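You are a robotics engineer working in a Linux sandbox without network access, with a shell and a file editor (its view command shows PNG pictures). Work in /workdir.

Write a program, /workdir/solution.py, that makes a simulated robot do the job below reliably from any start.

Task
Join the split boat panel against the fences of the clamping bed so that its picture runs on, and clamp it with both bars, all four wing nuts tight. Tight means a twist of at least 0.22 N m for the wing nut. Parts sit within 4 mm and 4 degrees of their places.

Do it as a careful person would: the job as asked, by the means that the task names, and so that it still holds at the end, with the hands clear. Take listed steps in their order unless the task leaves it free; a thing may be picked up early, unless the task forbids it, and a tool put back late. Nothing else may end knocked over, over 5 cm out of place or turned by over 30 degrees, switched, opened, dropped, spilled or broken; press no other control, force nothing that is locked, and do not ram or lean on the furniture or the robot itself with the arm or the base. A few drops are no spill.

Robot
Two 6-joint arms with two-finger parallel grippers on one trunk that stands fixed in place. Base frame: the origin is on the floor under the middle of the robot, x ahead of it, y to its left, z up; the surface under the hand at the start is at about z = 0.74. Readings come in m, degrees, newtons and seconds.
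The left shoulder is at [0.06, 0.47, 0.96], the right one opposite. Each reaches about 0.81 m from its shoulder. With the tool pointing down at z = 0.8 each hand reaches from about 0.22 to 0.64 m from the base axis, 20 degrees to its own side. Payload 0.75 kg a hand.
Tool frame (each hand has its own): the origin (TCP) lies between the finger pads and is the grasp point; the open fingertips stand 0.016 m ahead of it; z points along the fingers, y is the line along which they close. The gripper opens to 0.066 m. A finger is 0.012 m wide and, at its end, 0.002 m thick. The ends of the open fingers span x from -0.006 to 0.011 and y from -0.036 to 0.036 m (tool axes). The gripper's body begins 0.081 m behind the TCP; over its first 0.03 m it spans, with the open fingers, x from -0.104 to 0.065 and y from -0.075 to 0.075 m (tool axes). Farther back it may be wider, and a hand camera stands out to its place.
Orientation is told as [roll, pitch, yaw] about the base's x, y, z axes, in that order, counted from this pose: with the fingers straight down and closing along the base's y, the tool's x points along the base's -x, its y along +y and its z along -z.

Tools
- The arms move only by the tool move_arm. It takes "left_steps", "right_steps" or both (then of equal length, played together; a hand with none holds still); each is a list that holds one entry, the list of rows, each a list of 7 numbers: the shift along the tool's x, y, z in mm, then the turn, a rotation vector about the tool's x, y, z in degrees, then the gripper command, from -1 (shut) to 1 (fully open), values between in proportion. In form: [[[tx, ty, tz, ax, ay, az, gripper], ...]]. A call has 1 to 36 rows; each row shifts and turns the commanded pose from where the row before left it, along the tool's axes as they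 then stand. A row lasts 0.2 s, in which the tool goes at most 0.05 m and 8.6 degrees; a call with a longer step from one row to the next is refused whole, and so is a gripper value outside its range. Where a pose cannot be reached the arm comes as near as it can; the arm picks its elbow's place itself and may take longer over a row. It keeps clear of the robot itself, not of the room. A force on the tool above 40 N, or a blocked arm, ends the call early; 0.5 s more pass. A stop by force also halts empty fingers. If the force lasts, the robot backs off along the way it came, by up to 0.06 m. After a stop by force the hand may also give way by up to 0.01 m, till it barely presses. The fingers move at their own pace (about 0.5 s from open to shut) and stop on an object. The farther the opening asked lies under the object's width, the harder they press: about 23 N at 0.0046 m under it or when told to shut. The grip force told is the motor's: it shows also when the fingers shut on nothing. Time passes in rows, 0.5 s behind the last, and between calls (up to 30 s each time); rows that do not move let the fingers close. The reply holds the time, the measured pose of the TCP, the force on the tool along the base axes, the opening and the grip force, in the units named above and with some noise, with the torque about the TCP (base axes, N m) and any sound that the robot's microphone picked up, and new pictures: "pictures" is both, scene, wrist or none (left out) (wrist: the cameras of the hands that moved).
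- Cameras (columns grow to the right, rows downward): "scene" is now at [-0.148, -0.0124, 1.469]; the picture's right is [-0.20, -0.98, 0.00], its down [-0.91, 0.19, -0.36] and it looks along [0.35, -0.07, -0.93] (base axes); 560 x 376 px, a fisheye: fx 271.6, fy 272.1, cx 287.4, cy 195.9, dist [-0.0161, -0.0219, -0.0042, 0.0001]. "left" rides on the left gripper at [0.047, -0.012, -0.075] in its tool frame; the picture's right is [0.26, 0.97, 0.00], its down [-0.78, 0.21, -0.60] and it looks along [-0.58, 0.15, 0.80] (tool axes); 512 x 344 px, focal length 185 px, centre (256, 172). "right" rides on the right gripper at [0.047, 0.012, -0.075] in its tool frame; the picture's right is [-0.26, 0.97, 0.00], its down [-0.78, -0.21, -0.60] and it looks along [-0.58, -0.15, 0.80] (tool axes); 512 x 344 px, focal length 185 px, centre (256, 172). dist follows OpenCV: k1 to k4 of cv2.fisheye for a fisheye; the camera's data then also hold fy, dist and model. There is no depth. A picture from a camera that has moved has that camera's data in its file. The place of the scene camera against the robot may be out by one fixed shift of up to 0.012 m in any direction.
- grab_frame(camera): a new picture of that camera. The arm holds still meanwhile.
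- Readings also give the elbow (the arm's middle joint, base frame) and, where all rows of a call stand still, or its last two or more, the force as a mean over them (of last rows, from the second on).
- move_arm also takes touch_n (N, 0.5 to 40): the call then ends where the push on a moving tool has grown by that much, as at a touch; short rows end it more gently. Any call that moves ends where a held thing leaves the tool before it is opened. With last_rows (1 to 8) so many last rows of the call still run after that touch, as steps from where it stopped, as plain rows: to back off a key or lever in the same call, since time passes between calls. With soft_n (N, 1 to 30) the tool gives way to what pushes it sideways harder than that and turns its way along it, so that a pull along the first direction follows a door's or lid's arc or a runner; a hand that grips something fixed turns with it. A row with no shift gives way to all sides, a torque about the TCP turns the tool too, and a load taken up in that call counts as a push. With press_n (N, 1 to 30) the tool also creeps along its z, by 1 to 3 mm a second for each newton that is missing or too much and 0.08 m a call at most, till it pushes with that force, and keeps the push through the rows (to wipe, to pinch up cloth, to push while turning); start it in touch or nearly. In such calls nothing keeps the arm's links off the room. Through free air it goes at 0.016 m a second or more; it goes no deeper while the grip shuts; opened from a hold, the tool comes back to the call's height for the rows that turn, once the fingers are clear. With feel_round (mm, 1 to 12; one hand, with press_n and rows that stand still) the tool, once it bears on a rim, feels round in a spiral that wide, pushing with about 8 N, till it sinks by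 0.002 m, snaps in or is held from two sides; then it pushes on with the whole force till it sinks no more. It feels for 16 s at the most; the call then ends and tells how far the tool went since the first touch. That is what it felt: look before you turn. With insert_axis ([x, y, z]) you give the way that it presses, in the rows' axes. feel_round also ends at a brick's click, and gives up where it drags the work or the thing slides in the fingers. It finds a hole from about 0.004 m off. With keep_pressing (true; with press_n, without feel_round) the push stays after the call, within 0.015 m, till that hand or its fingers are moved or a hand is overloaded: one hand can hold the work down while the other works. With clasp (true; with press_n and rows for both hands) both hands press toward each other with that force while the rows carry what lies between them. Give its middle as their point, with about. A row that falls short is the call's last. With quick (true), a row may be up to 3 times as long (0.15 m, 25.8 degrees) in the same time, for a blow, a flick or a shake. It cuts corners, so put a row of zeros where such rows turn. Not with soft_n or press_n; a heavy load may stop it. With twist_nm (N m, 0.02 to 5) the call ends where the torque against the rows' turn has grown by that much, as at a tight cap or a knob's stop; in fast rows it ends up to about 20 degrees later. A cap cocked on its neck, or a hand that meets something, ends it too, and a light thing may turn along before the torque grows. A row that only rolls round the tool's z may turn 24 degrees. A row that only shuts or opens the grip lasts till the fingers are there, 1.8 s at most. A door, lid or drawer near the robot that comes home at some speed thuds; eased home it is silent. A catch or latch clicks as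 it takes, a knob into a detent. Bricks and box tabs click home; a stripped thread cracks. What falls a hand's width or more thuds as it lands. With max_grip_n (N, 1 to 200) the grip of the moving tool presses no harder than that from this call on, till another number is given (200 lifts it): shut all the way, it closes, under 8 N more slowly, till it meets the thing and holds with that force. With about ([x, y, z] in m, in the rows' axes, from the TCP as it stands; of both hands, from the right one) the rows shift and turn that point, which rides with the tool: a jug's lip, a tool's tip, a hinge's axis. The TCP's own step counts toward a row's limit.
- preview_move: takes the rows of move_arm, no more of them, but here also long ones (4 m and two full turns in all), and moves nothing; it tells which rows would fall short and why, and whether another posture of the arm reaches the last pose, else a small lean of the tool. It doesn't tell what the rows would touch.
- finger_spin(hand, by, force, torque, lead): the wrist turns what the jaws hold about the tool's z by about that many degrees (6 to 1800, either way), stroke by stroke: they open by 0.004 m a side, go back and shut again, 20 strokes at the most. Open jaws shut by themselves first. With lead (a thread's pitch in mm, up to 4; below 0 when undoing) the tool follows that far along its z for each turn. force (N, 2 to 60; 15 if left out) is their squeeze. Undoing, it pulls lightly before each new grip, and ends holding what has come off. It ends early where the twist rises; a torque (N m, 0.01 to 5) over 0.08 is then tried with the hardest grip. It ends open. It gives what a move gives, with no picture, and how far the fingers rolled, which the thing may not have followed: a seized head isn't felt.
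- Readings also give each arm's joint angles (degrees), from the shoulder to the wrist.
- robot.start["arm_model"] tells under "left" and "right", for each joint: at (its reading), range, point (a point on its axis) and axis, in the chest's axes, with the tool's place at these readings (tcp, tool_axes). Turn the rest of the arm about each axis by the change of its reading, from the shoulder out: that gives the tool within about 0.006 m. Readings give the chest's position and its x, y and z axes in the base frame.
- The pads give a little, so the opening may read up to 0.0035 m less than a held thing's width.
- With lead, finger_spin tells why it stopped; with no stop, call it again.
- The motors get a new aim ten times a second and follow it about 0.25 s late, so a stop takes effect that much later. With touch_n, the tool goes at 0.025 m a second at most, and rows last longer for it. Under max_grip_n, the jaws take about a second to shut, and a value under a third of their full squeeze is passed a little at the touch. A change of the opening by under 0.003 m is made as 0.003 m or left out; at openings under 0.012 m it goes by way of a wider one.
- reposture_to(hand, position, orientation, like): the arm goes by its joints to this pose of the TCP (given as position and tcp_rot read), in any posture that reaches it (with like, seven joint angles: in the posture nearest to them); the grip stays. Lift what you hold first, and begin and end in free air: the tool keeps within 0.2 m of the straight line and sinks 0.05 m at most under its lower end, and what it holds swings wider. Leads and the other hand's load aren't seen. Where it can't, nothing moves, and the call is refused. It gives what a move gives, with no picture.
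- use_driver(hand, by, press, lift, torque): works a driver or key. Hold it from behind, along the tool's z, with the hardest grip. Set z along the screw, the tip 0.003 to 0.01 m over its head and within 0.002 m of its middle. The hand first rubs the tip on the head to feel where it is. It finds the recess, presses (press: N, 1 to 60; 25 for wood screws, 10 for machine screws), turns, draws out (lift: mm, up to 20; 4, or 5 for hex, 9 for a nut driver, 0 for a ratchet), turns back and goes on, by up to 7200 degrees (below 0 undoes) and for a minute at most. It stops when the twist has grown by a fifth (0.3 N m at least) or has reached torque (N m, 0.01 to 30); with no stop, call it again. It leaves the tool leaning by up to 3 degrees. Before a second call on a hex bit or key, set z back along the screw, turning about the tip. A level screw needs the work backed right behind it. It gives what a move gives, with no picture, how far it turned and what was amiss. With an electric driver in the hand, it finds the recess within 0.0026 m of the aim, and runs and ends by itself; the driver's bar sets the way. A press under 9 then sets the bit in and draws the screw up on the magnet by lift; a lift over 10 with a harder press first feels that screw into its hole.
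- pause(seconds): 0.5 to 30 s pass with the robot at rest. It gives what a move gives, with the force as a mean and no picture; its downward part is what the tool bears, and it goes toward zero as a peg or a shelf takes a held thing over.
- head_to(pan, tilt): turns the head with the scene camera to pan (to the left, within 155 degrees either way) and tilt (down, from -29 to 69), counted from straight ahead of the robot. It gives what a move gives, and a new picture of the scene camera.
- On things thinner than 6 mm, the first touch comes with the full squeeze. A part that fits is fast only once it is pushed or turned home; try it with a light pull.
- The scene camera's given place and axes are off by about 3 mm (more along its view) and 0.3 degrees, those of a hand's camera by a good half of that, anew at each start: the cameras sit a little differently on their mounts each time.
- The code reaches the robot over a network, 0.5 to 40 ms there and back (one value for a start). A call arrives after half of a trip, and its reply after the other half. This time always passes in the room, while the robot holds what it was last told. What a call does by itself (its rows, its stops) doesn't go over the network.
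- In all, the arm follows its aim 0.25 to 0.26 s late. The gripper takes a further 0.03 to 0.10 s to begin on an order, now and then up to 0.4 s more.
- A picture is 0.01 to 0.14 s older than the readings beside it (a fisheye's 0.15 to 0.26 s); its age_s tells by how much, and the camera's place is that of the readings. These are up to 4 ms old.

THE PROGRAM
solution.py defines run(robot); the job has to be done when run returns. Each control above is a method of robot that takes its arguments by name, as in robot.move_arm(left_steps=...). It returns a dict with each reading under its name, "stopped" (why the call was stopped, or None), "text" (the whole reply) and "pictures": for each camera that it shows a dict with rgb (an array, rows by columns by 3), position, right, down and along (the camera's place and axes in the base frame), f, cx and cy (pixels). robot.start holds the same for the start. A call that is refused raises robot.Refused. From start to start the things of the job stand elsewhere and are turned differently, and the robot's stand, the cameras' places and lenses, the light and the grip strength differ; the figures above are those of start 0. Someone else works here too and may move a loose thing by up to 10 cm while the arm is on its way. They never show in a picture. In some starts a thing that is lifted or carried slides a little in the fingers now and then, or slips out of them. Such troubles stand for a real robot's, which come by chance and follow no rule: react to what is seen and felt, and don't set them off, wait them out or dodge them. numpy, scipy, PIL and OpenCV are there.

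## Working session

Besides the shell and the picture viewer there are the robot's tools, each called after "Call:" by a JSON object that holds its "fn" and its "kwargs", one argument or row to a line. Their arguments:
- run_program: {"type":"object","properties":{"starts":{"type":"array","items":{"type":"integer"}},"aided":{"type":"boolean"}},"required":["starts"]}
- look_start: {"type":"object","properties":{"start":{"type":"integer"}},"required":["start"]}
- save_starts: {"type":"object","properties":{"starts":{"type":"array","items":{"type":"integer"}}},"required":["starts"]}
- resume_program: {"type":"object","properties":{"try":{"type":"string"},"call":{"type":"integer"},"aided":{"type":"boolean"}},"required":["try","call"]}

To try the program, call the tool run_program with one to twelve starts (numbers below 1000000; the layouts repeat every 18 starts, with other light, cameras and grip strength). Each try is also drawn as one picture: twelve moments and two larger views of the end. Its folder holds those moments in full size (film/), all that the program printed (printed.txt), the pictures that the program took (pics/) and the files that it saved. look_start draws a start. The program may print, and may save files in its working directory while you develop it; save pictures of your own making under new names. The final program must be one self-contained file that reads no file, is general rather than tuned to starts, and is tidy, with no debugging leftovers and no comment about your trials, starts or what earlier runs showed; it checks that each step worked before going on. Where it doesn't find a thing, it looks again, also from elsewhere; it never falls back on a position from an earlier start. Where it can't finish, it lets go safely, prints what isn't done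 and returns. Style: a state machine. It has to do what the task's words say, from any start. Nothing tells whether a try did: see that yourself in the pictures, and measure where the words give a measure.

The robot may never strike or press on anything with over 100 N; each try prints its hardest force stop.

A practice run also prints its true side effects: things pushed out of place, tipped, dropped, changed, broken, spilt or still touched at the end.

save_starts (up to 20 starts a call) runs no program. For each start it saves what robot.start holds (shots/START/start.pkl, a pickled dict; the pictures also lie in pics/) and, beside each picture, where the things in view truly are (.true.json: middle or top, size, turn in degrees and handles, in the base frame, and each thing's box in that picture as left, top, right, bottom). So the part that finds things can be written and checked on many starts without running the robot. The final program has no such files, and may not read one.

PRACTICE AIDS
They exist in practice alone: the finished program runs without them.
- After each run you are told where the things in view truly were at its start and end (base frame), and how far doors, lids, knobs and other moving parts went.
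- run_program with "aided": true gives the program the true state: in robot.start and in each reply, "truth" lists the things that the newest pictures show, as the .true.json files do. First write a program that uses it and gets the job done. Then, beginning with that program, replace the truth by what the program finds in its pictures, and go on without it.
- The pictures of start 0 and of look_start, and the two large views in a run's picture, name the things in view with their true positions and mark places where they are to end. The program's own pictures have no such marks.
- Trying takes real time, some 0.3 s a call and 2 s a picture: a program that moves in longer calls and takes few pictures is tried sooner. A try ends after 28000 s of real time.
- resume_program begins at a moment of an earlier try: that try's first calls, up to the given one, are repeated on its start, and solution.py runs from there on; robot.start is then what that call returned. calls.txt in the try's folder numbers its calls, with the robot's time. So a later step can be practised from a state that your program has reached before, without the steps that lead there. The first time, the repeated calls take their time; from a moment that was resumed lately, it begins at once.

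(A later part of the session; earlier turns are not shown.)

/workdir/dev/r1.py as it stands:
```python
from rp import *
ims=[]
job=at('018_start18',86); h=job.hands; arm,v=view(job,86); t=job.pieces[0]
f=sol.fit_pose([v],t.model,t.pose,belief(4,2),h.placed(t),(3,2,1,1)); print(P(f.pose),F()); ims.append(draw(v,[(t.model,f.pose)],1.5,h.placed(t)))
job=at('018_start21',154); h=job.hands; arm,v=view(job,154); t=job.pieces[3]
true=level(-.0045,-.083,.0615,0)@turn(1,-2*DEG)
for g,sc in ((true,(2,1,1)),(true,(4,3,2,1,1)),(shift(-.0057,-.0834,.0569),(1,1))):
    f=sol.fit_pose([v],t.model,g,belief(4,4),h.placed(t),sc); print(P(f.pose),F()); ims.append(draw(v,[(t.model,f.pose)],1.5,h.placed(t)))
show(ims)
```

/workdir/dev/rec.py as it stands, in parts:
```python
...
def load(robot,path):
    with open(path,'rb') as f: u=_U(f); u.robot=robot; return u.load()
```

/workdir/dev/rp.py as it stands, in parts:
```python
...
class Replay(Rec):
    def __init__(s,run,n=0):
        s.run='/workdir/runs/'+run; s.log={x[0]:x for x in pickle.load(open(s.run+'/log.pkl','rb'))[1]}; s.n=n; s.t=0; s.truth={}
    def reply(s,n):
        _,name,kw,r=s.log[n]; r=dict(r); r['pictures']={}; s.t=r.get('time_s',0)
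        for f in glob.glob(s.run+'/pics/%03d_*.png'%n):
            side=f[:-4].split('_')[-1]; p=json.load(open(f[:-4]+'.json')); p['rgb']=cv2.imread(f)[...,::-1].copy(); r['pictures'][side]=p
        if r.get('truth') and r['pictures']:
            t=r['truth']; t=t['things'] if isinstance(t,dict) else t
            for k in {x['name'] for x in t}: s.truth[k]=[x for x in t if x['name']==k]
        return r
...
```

View /workdir/v/a.png

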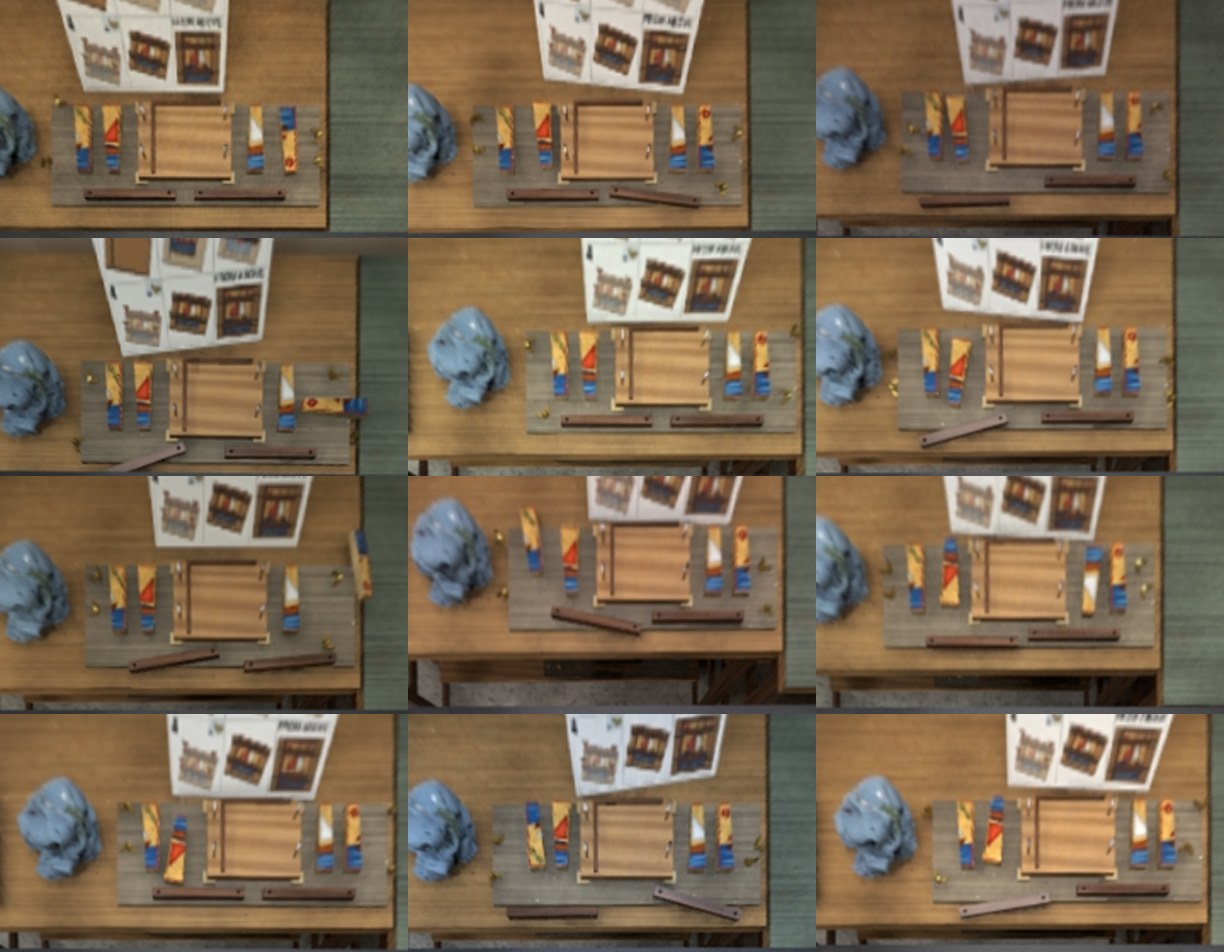

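```bash
cd /workdir/runs; head -7 018_start21/calls.txt | cut -c1-120; ls 018_start21/pics | grep png | tr '\n' ' ' | cut -c1-700; python3 -c "
import pickle
l=pickle.load(open('018_start21/log.pkl','rb'))[1]
print([(x[0],x[1]) for x in l[:7]]); print(list(l[4][3].keys()))"; cat 018_start21/pics/004_scene.json | tr -d ' \n' | head -c 500
```

```text
1 2.6 s move_arm
2 5.2 s move_arm
3 6.3 s head_to
4 10.3 s move_arm
5 10.3 s grab_frame
6 18.6 s move_arm
7 19.4 s move_arm
000_left.png 000_right.png 000_scene.png 004_scene.png 006_left.png 010_left.png 012_left.png 015_left.png 018_left.png 020_left.png 023_left.png 025_left.png 028_left.png 032_right.png 036_right.png 039_right.png 041_right.png 044_right.png 046_right.png 049_right.png 051_right.png 054_right.png 058_left.png 060_left.png 062_left.png 065_left.png 068_right.png 071_right.png 073_right.png 076_right.png 079_right.png 086_right.png 101_right.png 104_left.png 111_left.png 128_right.png 131_right.png 138_right.png 155_right.png 159_left.png 165_left.png 175_right.png 183_right.png 200_right.png 
[(1, 'move_arm'), (2, 'move_arm'), (3, 'head_to'), (4, 'move_arm'), (5, 'grab_frame'), (6, 'move_arm'), (7, 'move_arm')]
['stopped', 'taken', 'truth']
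{"position":[-0.1172,0.0,1.5005],"right":[0.0005,-1.0,0.0],"down":[-0.7072,-0.0003,-0.707],"along":[0.707,0.0003,-0.7072],"f":271.6,"cx":287.4,"cy":195.9,"fy":272.1,"dist":[-0.0161,-0.0219,-0.0042,0.0001],"model":"fisheye","age_s":0.173}
```

```bash
cd /workdir/dev; python3 - <<'E'
s=open('rp.py').read()
s=s.replace("s.t=0; s.truth={}\n","""s.t=0; s.truth={}
        calls=[k for k,x in sorted(s.log.items()) if x[1] in('grab_frame','head_to')]; files=sorted(glob.glob(s.run+'/pics/*.png'),key=lambda f:int(os.path.basename(f).split('_')[0]))
        s.files=dict(zip(calls[::-1],files[::-1]))
""")
s=s.replace("""r=dict(r); r['pictures']={}""","""r={**(s.log[max(k for k in s.log if k<=n and 'time_s' in s.log[k][3])][3]),**r}; r['pictures']={}""")
s=s.replace("glob.glob(s.run+'/pics/%03d_*.png'%n)","[s.files[n]] if n in s.files else []")
open('rp.py','w').write(s)
E
python3 r1.py
```

```text
(1.0,-303.2,9.2|-177.9/1.1) s0.42 n117
(-5.2,-81.8,56.3|0.1/4.0) s0.51 n146
(-5.3,-81.8,56.2|0.1/4.0) s0.49 n143
(-5.5,-81.7,55.6|0.1/4.4) s0.50 n145
```

View /workdir/v/a.png

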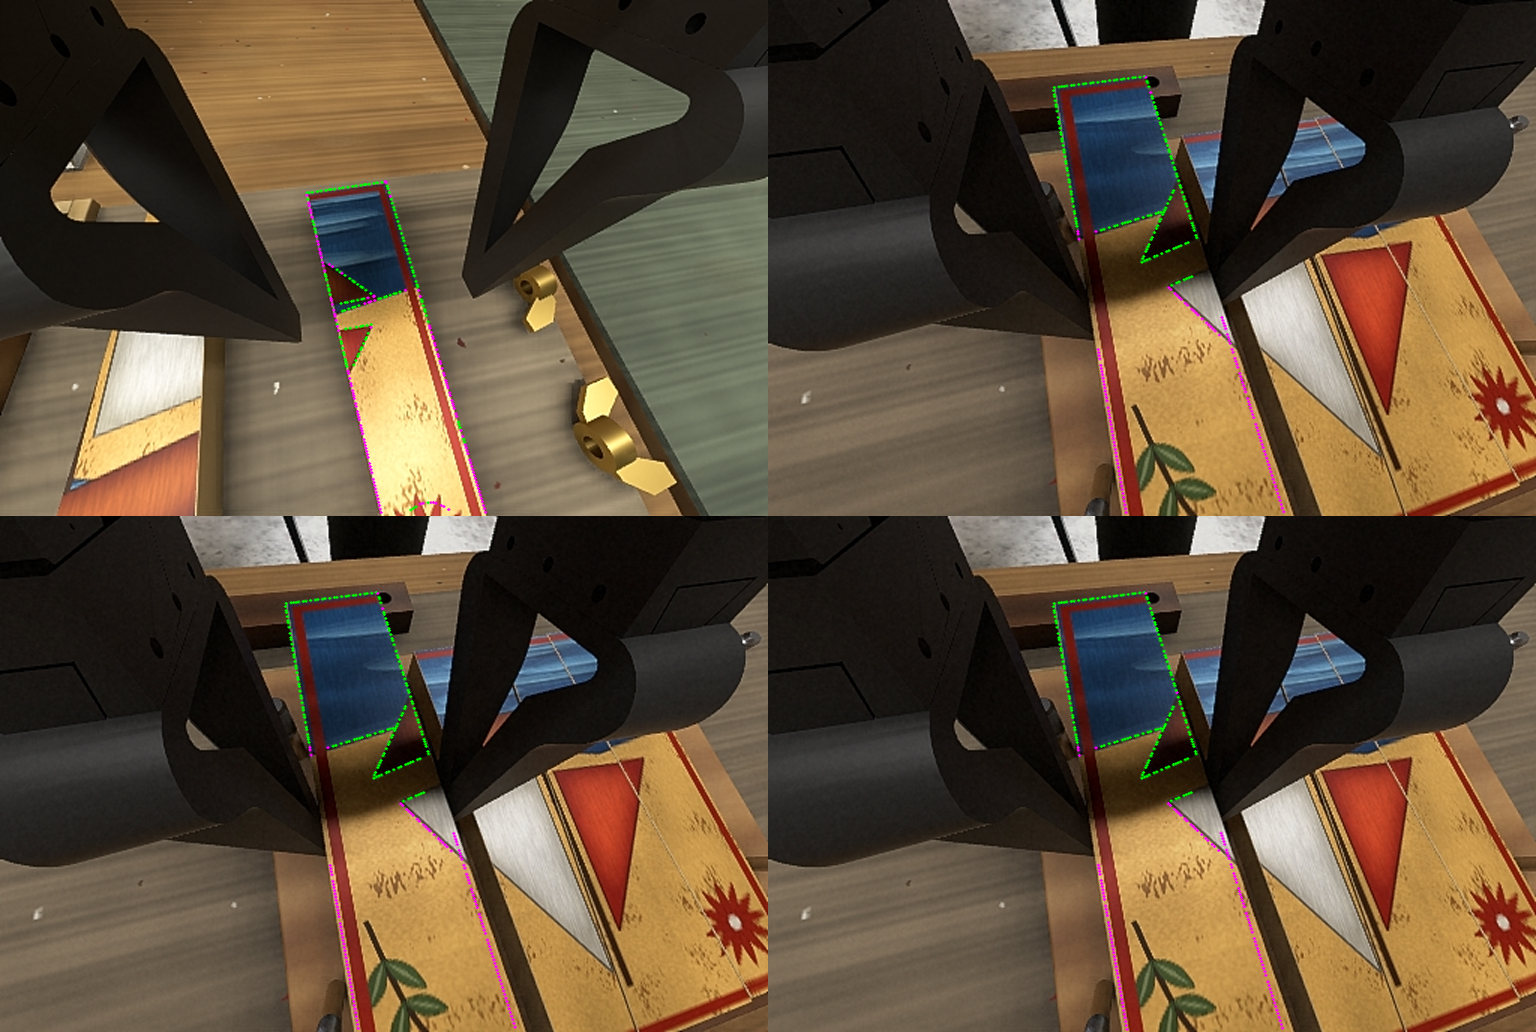

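```bash
cd /workdir; wc -l src/*.py dev/*.py; cat src/00_head.py src/10_solids.py src/20_things.py
```

```text
   115 src/00_head.py
   124 src/10_solids.py
   141 src/20_things.py
   161 src/30_vision.py
    60 src/32_search.py
   156 src/34_find.py
   254 src/40_arm.py
   192 src/50_cell.py
    98 src/55_keep.py
   154 src/60_plan.py
    94 src/65_hands.py
   118 src/90_job.py
     7 dev/a1.py
    15 dev/a2.py
    60 dev/base.py
    23 dev/dbg.py
    55 dev/dev.py
    29 dev/e1.py
     8 dev/ed.py
     9 dev/ex.py
    11 dev/f1.py
    25 dev/f2.py
    13 dev/f3.py
    21 dev/f4.py
    25 dev/g1.py
     8 dev/g2.py
    17 dev/g3.py
    34 dev/g4.py
    79 dev/geo.py
    40 dev/geo2.py
    26 dev/kin.py
    16 dev/mont.py
    14 dev/n1.py
    29 dev/n2.py
    40 dev/p1.py
    20 dev/p2.py
    10 dev/p3.py
    18 dev/p4.py
     9 dev/r1.py
    48 dev/rec.py
    33 dev/rp.py
    10 dev/s1.py
    14 dev/s2.py
    16 dev/s3.py
    19 dev/s4.py
    16 dev/s5.py
    13 dev/s6.py
    13 dev/s7.py
    87 dev/sfm.py
  1667 dev/sol.py
    21 dev/t1.py
    13 dev/t10.py
     9 dev/t11.py
     8 dev/t2.py
    32 dev/t3.py
    25 dev/t4.py
    20 dev/t5.py
     9 dev/t6.py
    21 dev/t7.py
    13 dev/t8.py
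     9 dev/t9.py
  4444 total
"""Join the split boat panel on the clamping bed and clamp it with two bars and four wing nuts.

The program is a state machine (class Job).  Beneath it lie models of the things, a fit of those
models to camera pictures, and a layer that plans and plays moves of the two soft arms.
Poses are 4 x 4 matrices in the bed's frame, in metres; the drawings of the things are in mm.
"""
import functools
import itertools
from dataclasses import dataclass, field

import cv2
import numpy as np
from scipy.optimize import least_squares, linprog
from scipy.spatial.transform import Rotation

MM = 0.001
DEG = np.pi / 180
X, Y, Z = np.eye(3)
ORIGIN = np.eye(4)


# ------------------------------------------------------------------------------------ geometry

def shift(x=0.0, y=0.0, z=0.0):
    """The pose that shifts.  Like turn and level, it makes a table of poses from a table of numbers."""
    pose = np.zeros(np.broadcast(x, y, z).shape + (4, 4)) + ORIGIN
    pose[..., 0, 3], pose[..., 1, 3], pose[..., 2, 3] = x, y, z
    return pose


def turn(axis, angle):
    """The pose that turns about the x, y or z axis (0, 1, 2)."""
    i, j = (axis + 1) % 3, (axis + 2) % 3
    pose = np.zeros(np.shape(angle) + (4, 4)) + ORIGIN
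    pose[..., i, i] = pose[..., j, j] = np.cos(angle)
    pose[..., j, i] = np.sin(angle)
    pose[..., i, j] = -pose[..., j, i]
    return pose


def level(x, y, z, yaw):
    return shift(x, y, z) @ turn(2, yaw)


def to_pose(six):
    """The pose of a shift and a rotation vector."""
    pose = shift(*six[:3])
    pose[:3, :3] = cv2.Rodrigues(np.array(six[3:], float))[0]
    return pose


def to_six(pose):
    return np.r_[pose[:3, 3], Rotation.from_matrix(pose[:3, :3]).as_rotvec()]


def inverse(pose):
    back = np.eye(4)
    back[:3, :3] = pose[:3, :3].T
    back[:3, 3] = -pose[:3, :3].T @ pose[:3, 3]
    return back


def carry(pose, points):
    return np.asarray(points) @ pose[:3, :3].T + pose[:3, 3]


def frame(axes, origin):
    """The pose with the given (nearly orthogonal) axes and origin."""
    u, _, v = np.linalg.svd(np.array(axes, float).T)
    pose = shift(*origin)
    pose[:3, :3] = u @ v
    return pose


def apart(a, b):
    """Distance and angle between two poses."""
    cosine = (np.sum(a[:3, :3] * b[:3, :3]) - 1) / 2
    return np.linalg.norm(a[:3, 3] - b[:3, 3]), np.arccos(np.clip(cosine, -1, 1))


def blend(a, b, part):
    return a @ to_pose(to_six(inverse(a) @ b) * part)


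def unit(vectors):
    return vectors / (np.linalg.norm(vectors, axis=-1, keepdims=True) + 1e-12)


def wrap(angle, period=2 * np.pi):
    return (angle + period / 2) % period - period / 2


def heading(vector):
    return np.arctan2(vector[..., 1], vector[..., 0])


def lean_of(pose):
    """The angle between a pose's z axis and the vertical, up or down."""
    return np.arccos(np.minimum(np.abs(pose[..., 2, 2]), 1))


def every(*choices):
    """All combinations of the choices, one row of numbers for each list."""
    return np.array(list(itertools.product(*choices)), float).T


def box(x0, x1, y0, y1):
    return [(x0, y0), (x1, y0), (x1, y1), (x0, y1)]


def ring(x, y, radius, corners=16):
    angles = np.arange(corners) * 2 * np.pi / corners
    return np.c_[x + radius * np.cos(angles), y + radius * np.sin(angles)]


# -------------------------------------------------------------------------------------- solids

PLAIN_CUES = np.array([[1, 0, 0], [0, 1, 1.8], [0, 0, 1]], np.float32)


def slab(outline, low, high, upper=None):
    """The corners of a body between two levels, from outlines in mm."""
    return [np.c_[shape, np.full(len(shape), z)] * MM
            for shape, z in ((outline, low), (outline if upper is None else upper, high))]


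class Solid:
    """A convex body between two rings of corners.  `paint` may colour its two end faces."""

    def __init__(self, rings, top=(0, 0, 0), side=(0, 0, 0), smooth=False, paint=None):
        self.rings = lower, upper = np.array(rings)
        self.corners = np.r_[lower, upper]
        self.middle = self.corners.mean(0)
        self.radius = np.linalg.norm(self.corners - self.middle, axis=1).max()
        lower_next, upper_next = np.roll(self.rings, -1, 1)
        normals = np.r_[np.cross(upper_next - lower, upper - lower_next),
                        [np.cross(upper, upper_next).sum(0), np.cross(lower_next, lower).sum(0)]]
        self.normals = unit(normals) * np.sign(normals[-2] @ (upper[0] - self.middle))
        self.offsets = (self.corners @ self.normals.T).max(0)
        self.top, self.side, self.paint = np.array(top, float), np.array(side, float), paint
        self.edges, count = [], len(lower)
        for i in range(count):
            j = (i + 1) % count
            self.edges += [(upper[i], upper[j], self.normals[[i, count]], False),
                           (lower[i], lower[j], self.normals[[i, count + 1]], False),
                           (lower[j], upper[j], self.normals[[i, j]], smooth)]

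    def hit(self, origin, rays):
        """Distance along each ray (inf where it misses) and the face that it enters by."""
        slope = rays @ self.normals.T
        reach = (self.offsets - self.normals @ origin) / np.where(slope == 0, 1e-12, slope)
        entry = np.where(slope < 0, reach, 0)
        near = entry.max(1)
        met = (near > 0) & (near < np.where(slope < 0, np.inf, reach).min(1))
        return np.where(met, near, np.inf), entry.argmax(1)

    def gap(self, points):
        """A lower bound of each point's distance from the solid; negative inside."""
        return (points @ self.normals.T - self.offsets).max(-1)

    def skin(self, spacing):
        """Points spread over the surface."""
        def between(a, b):
            return np.linspace(a, b, 2 + int(np.linalg.norm(b - a, axis=-1).max() / spacing))

        lower, upper = self.rings
        loops = [*between(lower, upper), *between(lower, lower.mean(0))[1:], *between(upper, upper.mean(0))[1:]]
        points = np.concatenate([between(a, b) for loop in loops for a, b in zip(loop, np.roll(loop, -1, 0))])
        points = np.r_[self.corners, points]
        return points[np.unique(np.round(points / (0.7 * spacing)), axis=0, return_index=True)[1]]


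class Model:
    """A rigid thing: convex solids, and points along its edges and its painted lines.

    `cues` mixes the three tones into the channels in which the thing's edges are looked for.
    """

    def __init__(self, solids, lines=(), spacing=1.0, mesh=6.0, cues=None):
        self.solids, self.mesh, self.cues = solids, mesh, PLAIN_CUES if cues is None else cues
        edges = [edge for solid in solids for edge in solid.edges]
        for line, z, normal in lines:
            corners = np.c_[line, np.full(len(line), z)] * MM
            edges += [(a, b, np.array([normal, normal]), False) for a, b in zip(corners, corners[1:])]
        counts = [max(1, round(np.linalg.norm(b - a) / (spacing * MM))) for a, b, _, _ in edges]
        parts = np.concatenate([(np.arange(n) + 0.5) / n for n in counts])[:, None]
        start, end, self.faces, self.smooth = (np.repeat(np.array(c), counts, 0) for c in zip(*edges))
        self.points = start + (end - start) * parts
        self.tangents = unit(end - start)
        self.steps = np.linalg.norm(end - start, axis=1) / np.repeat(counts, counts)
        self.ranks = np.arange(len(parts)) * 0.618034 % 1
        self.corners = np.concatenate([solid.corners for solid in solids])
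        self.low, self.high = self.corners.min(0), self.corners.max(0)

    def skin(self):
        return np.concatenate([solid.skin(self.mesh * MM) for solid in self.solids])

    def gap(self, points):
        return np.min([solid.gap(points) for solid in self.solids], 0)


def clearance(points, placed, enough=30 * MM):
    """How near points come to a list of (model, pose); gaps over `enough` are not told apart."""
    least = enough
    for model, pose in placed:
        local = carry(inverse(pose), points)
        local = local[((local > model.low - least) & (local < model.high + least)).all(1)]
        if len(local):
            least = min(least, model.gap(local).min())
    return least


def cast(placed, origin, rays):
    """Follow unit rays into a list of (model, pose): distance, colour and which one each meets."""
    depth = np.full(len(rays), np.inf)
    colour = np.tile(np.array(TABLE_WOOD, float), (len(rays), 1))
    which = np.full(len(rays), -1)
    for number, (model, pose) in enumerate(placed):
        start, local = carry(inverse(pose), origin), rays @ pose[:3, :3]
        for solid in model.solids:
            toward = solid.middle - start
            least = np.sum(toward ** 2) - solid.radius ** 2
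            tried = np.flatnonzero(local @ toward > (np.sqrt(least) if least > 0 else -np.inf))
            if not len(tried):
                continue
            reach, face = solid.hit(start, local[tried])
            nearer = reach < depth[tried]
            met, reach, face = tried[nearer], reach[nearer], face[nearer]
            depth[met], which[met] = reach, number
            light = np.clip(solid.normals @ pose[2, :3], 0, 1)[face, None]
            colour[met] = solid.side + (solid.top - solid.side) * light
            ends = face >= len(solid.normals) - 2
            if solid.paint and ends.any():
                spots = (start + local[met[ends]] * reach[ends, None]) / MM
                colour[met[ends]] = solid.paint(spots, colour[met[ends]])
    return depth, colour, which


# -------------------------------------------------------------------------------------- things
# The bed's frame lies under its middle, on the work board; x points away from the robot.
# Every loose thing has its frame at its middle, a wing nut at the middle of its bearing face.

TABLE_WOOD, TABLE_GREEN = (146, 107, 64), (78, 82, 69)
BOARD_GREY = (112, 100, 84)
BED_WOOD, BED_SIDE = (180, 132, 85), (85, 58, 32)
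DARK_WOOD, DARK_SIDE = (112, 76, 58), (48, 30, 20)
BAR_WOOD, HOLE_BLACK = (110, 89, 82), (22, 15, 12)
BLOCK_WOOD, BLOCK_SIDE = (185, 155, 105), (90, 72, 45)
STEEL = (105, 88, 72)
BRASS, BRASS_SIDE, BRASS_HOLE = (145, 108, 42), (108, 78, 28), (55, 40, 15)
SKY, SEA, HULL = (192, 147, 77), (86, 122, 156), (158, 90, 63)
SAIL_RED, SAIL_WHITE, LEAF = (187, 71, 50), (195, 190, 178), (120, 122, 62)
BORDER, CUT_FACE = (154, 74, 59), (82, 66, 38)

BOARD_DROP = 12          # the work board's thickness
BED_TOP, FENCE_TOP, STUD_TOP = 20, 27, 69
STUDS = [(55, 115), (55, -115), (-55, 115), (-55, -115)]
THICK = 20               # pieces and bars
BAR_WIDTH, BAR_LENGTH, HOLE_RADIUS = 26, 266, 4.8

# The panel as it lies against the fences: the cuts' y at its near and far ends, and its picture.
PIECE_NAMES = ('sun piece', 'red sail piece', 'white sail piece', 'sprig piece')
CUTS = [(85, 85), (37.3, 51), (5.5, -3.5), (-44, -35.5), (-83, -83)]
PANEL_X = 1.2
PICTURE = [
    (SEA, [(-26, 86), (-21, 45), (-18.5, 35), (-26, 4), (-28, -3), (-33, -52), (-29, -86), (-96, -86), (-96, 86)]),
    (HULL, [(-25, 63), (-25, 43), (-30, 2), (-20, -41), (-15.5, -63), (-50, -38), (-50, 41)]),
    (SAIL_RED, [(-12, 59), (-14.5, 6.5), (59, 6)]),
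    (SAIL_WHITE, [(-14.5, -3.5), (71, -3.5), (-5, -55.5)]),
    (SAIL_RED, ring(68, 63, 12.5)),
    (LEAF, [(86, -40), (86, -52), (44, -77), (36, -70), (38, -62), (68, -43)]),
    (BORDER, box(89.5, 93.5, -81, 83)), (BORDER, box(-93.5, -89.5, -81, 83)),
    (BORDER, box(-93, 93, 79, 83)), (BORDER, box(-93, 93, -81, -77)),
]


def paint_panel(grain=4):
    """A function that gives the picture's colour at points of the panel."""
    canvas = np.full((200 * grain, 200 * grain, 3), SKY, np.uint8)
    for colour, outline in PICTURE:
        corners = (np.array(outline, float)[:, ::-1] + 100) * grain - 0.5
        cv2.fillPoly(canvas, [np.round(corners * 16).astype(np.int32)], colour, shift=4)
    return lambda x, y: canvas[((x + 100) * grain).astype(int), ((y + 100) * grain).astype(int)]


def make_piece(left, right, picture=paint_panel()):
    """The model of the strip between two cuts, and its place on the bed."""
    middle = (sum(left) + sum(right)) / 4
    outline = np.array([(-95, left[0]), (-95, right[0]), (95, right[1]), (95, left[1])]) - (0, middle)

    def paint(spots, colour):
        return np.where(spots[:, 2:] > 0, picture(spots[:, 0], spots[:, 1] + middle), colour)

    solid = Solid(slab(outline, -THICK / 2, THICK / 2), (165, 135, 80), CUT_FACE, paint=paint)
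    lines = []
    for _, shape in PICTURE[:5]:
        for a, b in zip(shape, np.roll(shape, -1, 0)):
            line = np.linspace(a, b, 2 + int(np.linalg.norm(b - a))) - (0, middle)
            line = line[solid.gap(np.c_[line, np.zeros(len(line))] * MM) < -2 * MM]
            if len(line) > 1:
                lines.append((line[[0, -1]], THICK / 2, Z))
    return Model([solid], lines), shift(PANEL_X * MM, middle * MM, (BED_TOP + THICK / 2) * MM)


def make_bar():
    def paint(spots, colour):
        return np.where(np.hypot(np.abs(spots[:, :1]) - 115, spots[:, 1:2]) < HOLE_RADIUS, HOLE_BLACK, colour)

    outline = box(-BAR_LENGTH / 2, BAR_LENGTH / 2, -BAR_WIDTH / 2, BAR_WIDTH / 2)
    rims = [(ring(x, 0, HOLE_RADIUS, 24)[np.arange(25) % 24], side * THICK / 2, side * Z)
            for x in (-115, 115) for side in (-1, 1)]
    return Model([Solid(slab(outline, -THICK / 2, THICK / 2), BAR_WOOD, DARK_SIDE, paint=paint)], rims,
                 cues=np.diag(np.float32([0.6, 1, 1])))


def make_nut():
    def paint(spots, colour):
        return np.where(np.hypot(spots[:, :1], spots[:, 1:2]) < 4, BRASS_HOLE, colour)

    wing = np.array([(8, 1.6), (13, 3.2), (21, 12.4), (21, 24), (14, 24), (7.4, 12)])
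    solids = [Solid(slab(ring(0, 0, 9.3, 20), 0, 11), BRASS, BRASS_SIDE, smooth=True, paint=paint)]
    solids += [Solid(carry(turn(0, np.pi / 2), slab(wing * (side, 1), -2.1, 2.1)), BRASS, BRASS_SIDE)
               for side in (-1, 1)]
    rims = [(ring(0, 0, 4, 16)[np.arange(17) % 16], z, normal) for z, normal in ((0, -Z), (11, Z))]
    return Model(solids, rims, spacing=0.5, mesh=4, cues=np.diag(np.float32([0.3, 0.2, 1.3])))


def make_bed():
    solids = [Solid(slab(box(-110, 110, -135, 135), 0, BED_TOP), BED_WOOD, BED_SIDE),
              Solid(slab(box(-100, 96.4, 85.2, 97.2), BED_TOP, FENCE_TOP), DARK_WOOD, DARK_SIDE),
              Solid(slab(box(96.4, 108.6, -104.4, 97.2), BED_TOP, FENCE_TOP), DARK_WOOD, DARK_SIDE)]
    solids += [Solid(slab(ring(x, y, 3.9, 12), BED_TOP, STUD_TOP), STEEL, STEEL, smooth=True) for x, y in STUDS]
    return Model(solids, spacing=2)


def make_board():
    solids = [Solid(slab(box(-180, 120, -400, 400), -BOARD_DROP, 0), BOARD_GREY, (55, 48, 40))]
    for x, y in itertools.product((-1, 1), repeat=2):
        solids += [Solid(slab(box(110.5 * x, 121 * x, 111.5 * y, 146.3 * y), 0, 7), BLOCK_WOOD, BLOCK_SIDE),
                   Solid(slab(box(86 * x, 110.5 * x, 135.5 * y, 146.3 * y), 0, 7), BLOCK_WOOD, BLOCK_SIDE)]
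    return Model(solids, spacing=2)


def make_finger(side):
    """A finger in the tool's frame, with the gripper shut."""
    def section(x0, x1, y0, y1):
        return box(x0, x1, y0 * side, y1 * side)

    levels = [(15.5, section(-1, 9, 0, 2)), (-33, section(-21, 16, 4, 23)), (-43, section(-24, 18, 5, 24)),
              (-50, section(-22, 29, 6, 24)), (-58, section(-20, 29, 6, 24)), (-66, section(-18, 22, 7, 24))]
    return Model([Solid(slab(back, low, high, front)) for (high, front), (low, back) in zip(levels, levels[1:])])


def make_palm():
    """The rest of the hand in the tool's frame: rail, the two cameras and the wrist."""
    return Model([Solid(slab(box(-27, 27, -72, 72), -108, -79)),
                  Solid(slab(box(27, 68, -24, 24), -98, -71)),
                  Solid(slab(box(-95, -27, -23, 23), -135, -96, box(-104, -60, -23, 23))),
                  Solid(slab(box(-30, 30, -30, 30), -220, -108))], spacing=50, mesh=12)


def make_surrounds():
    """The table, and room left for what stands on it behind the board and to its left."""
    return Model([*TABLE.solids,
                  Solid(slab(box(138, 420, -265, 305), -BOARD_DROP, 260, box(215, 420, -265, 305))),
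                  Solid(slab(box(-110, 120, 470, 660), -BOARD_DROP, 100, box(-40, 60, 520, 600)))], spacing=500)


PIECES = {name: make_piece(*cuts) for name, cuts in zip(PIECE_NAMES, zip(CUTS, CUTS[1:]))}
BAR, NUT, BED, BOARD = make_bar(), make_nut(), make_bed(), make_board()
BENCH = Model(BED.solids + BOARD.solids, spacing=2)
FINGERS, PALM = {side: make_finger(side) for side in (-1, 1)}, make_palm()
NUT_MIDDLE = np.array([0, 0, 9.5]) * MM
FOREARM = Model([Solid(slab(box(-35, 35, -35, 35), 0, 300))], spacing=50, mesh=25)
TABLE = Model([Solid(slab(box(-900, 900, -900, 900), -99, -BOARD_DROP))], spacing=500)
SURROUNDS = make_surrounds()
UNSEEN = Model([Solid(slab(box(-260, 220, -520, 520), 0, 75))], spacing=500)     # room for parts not yet found
```

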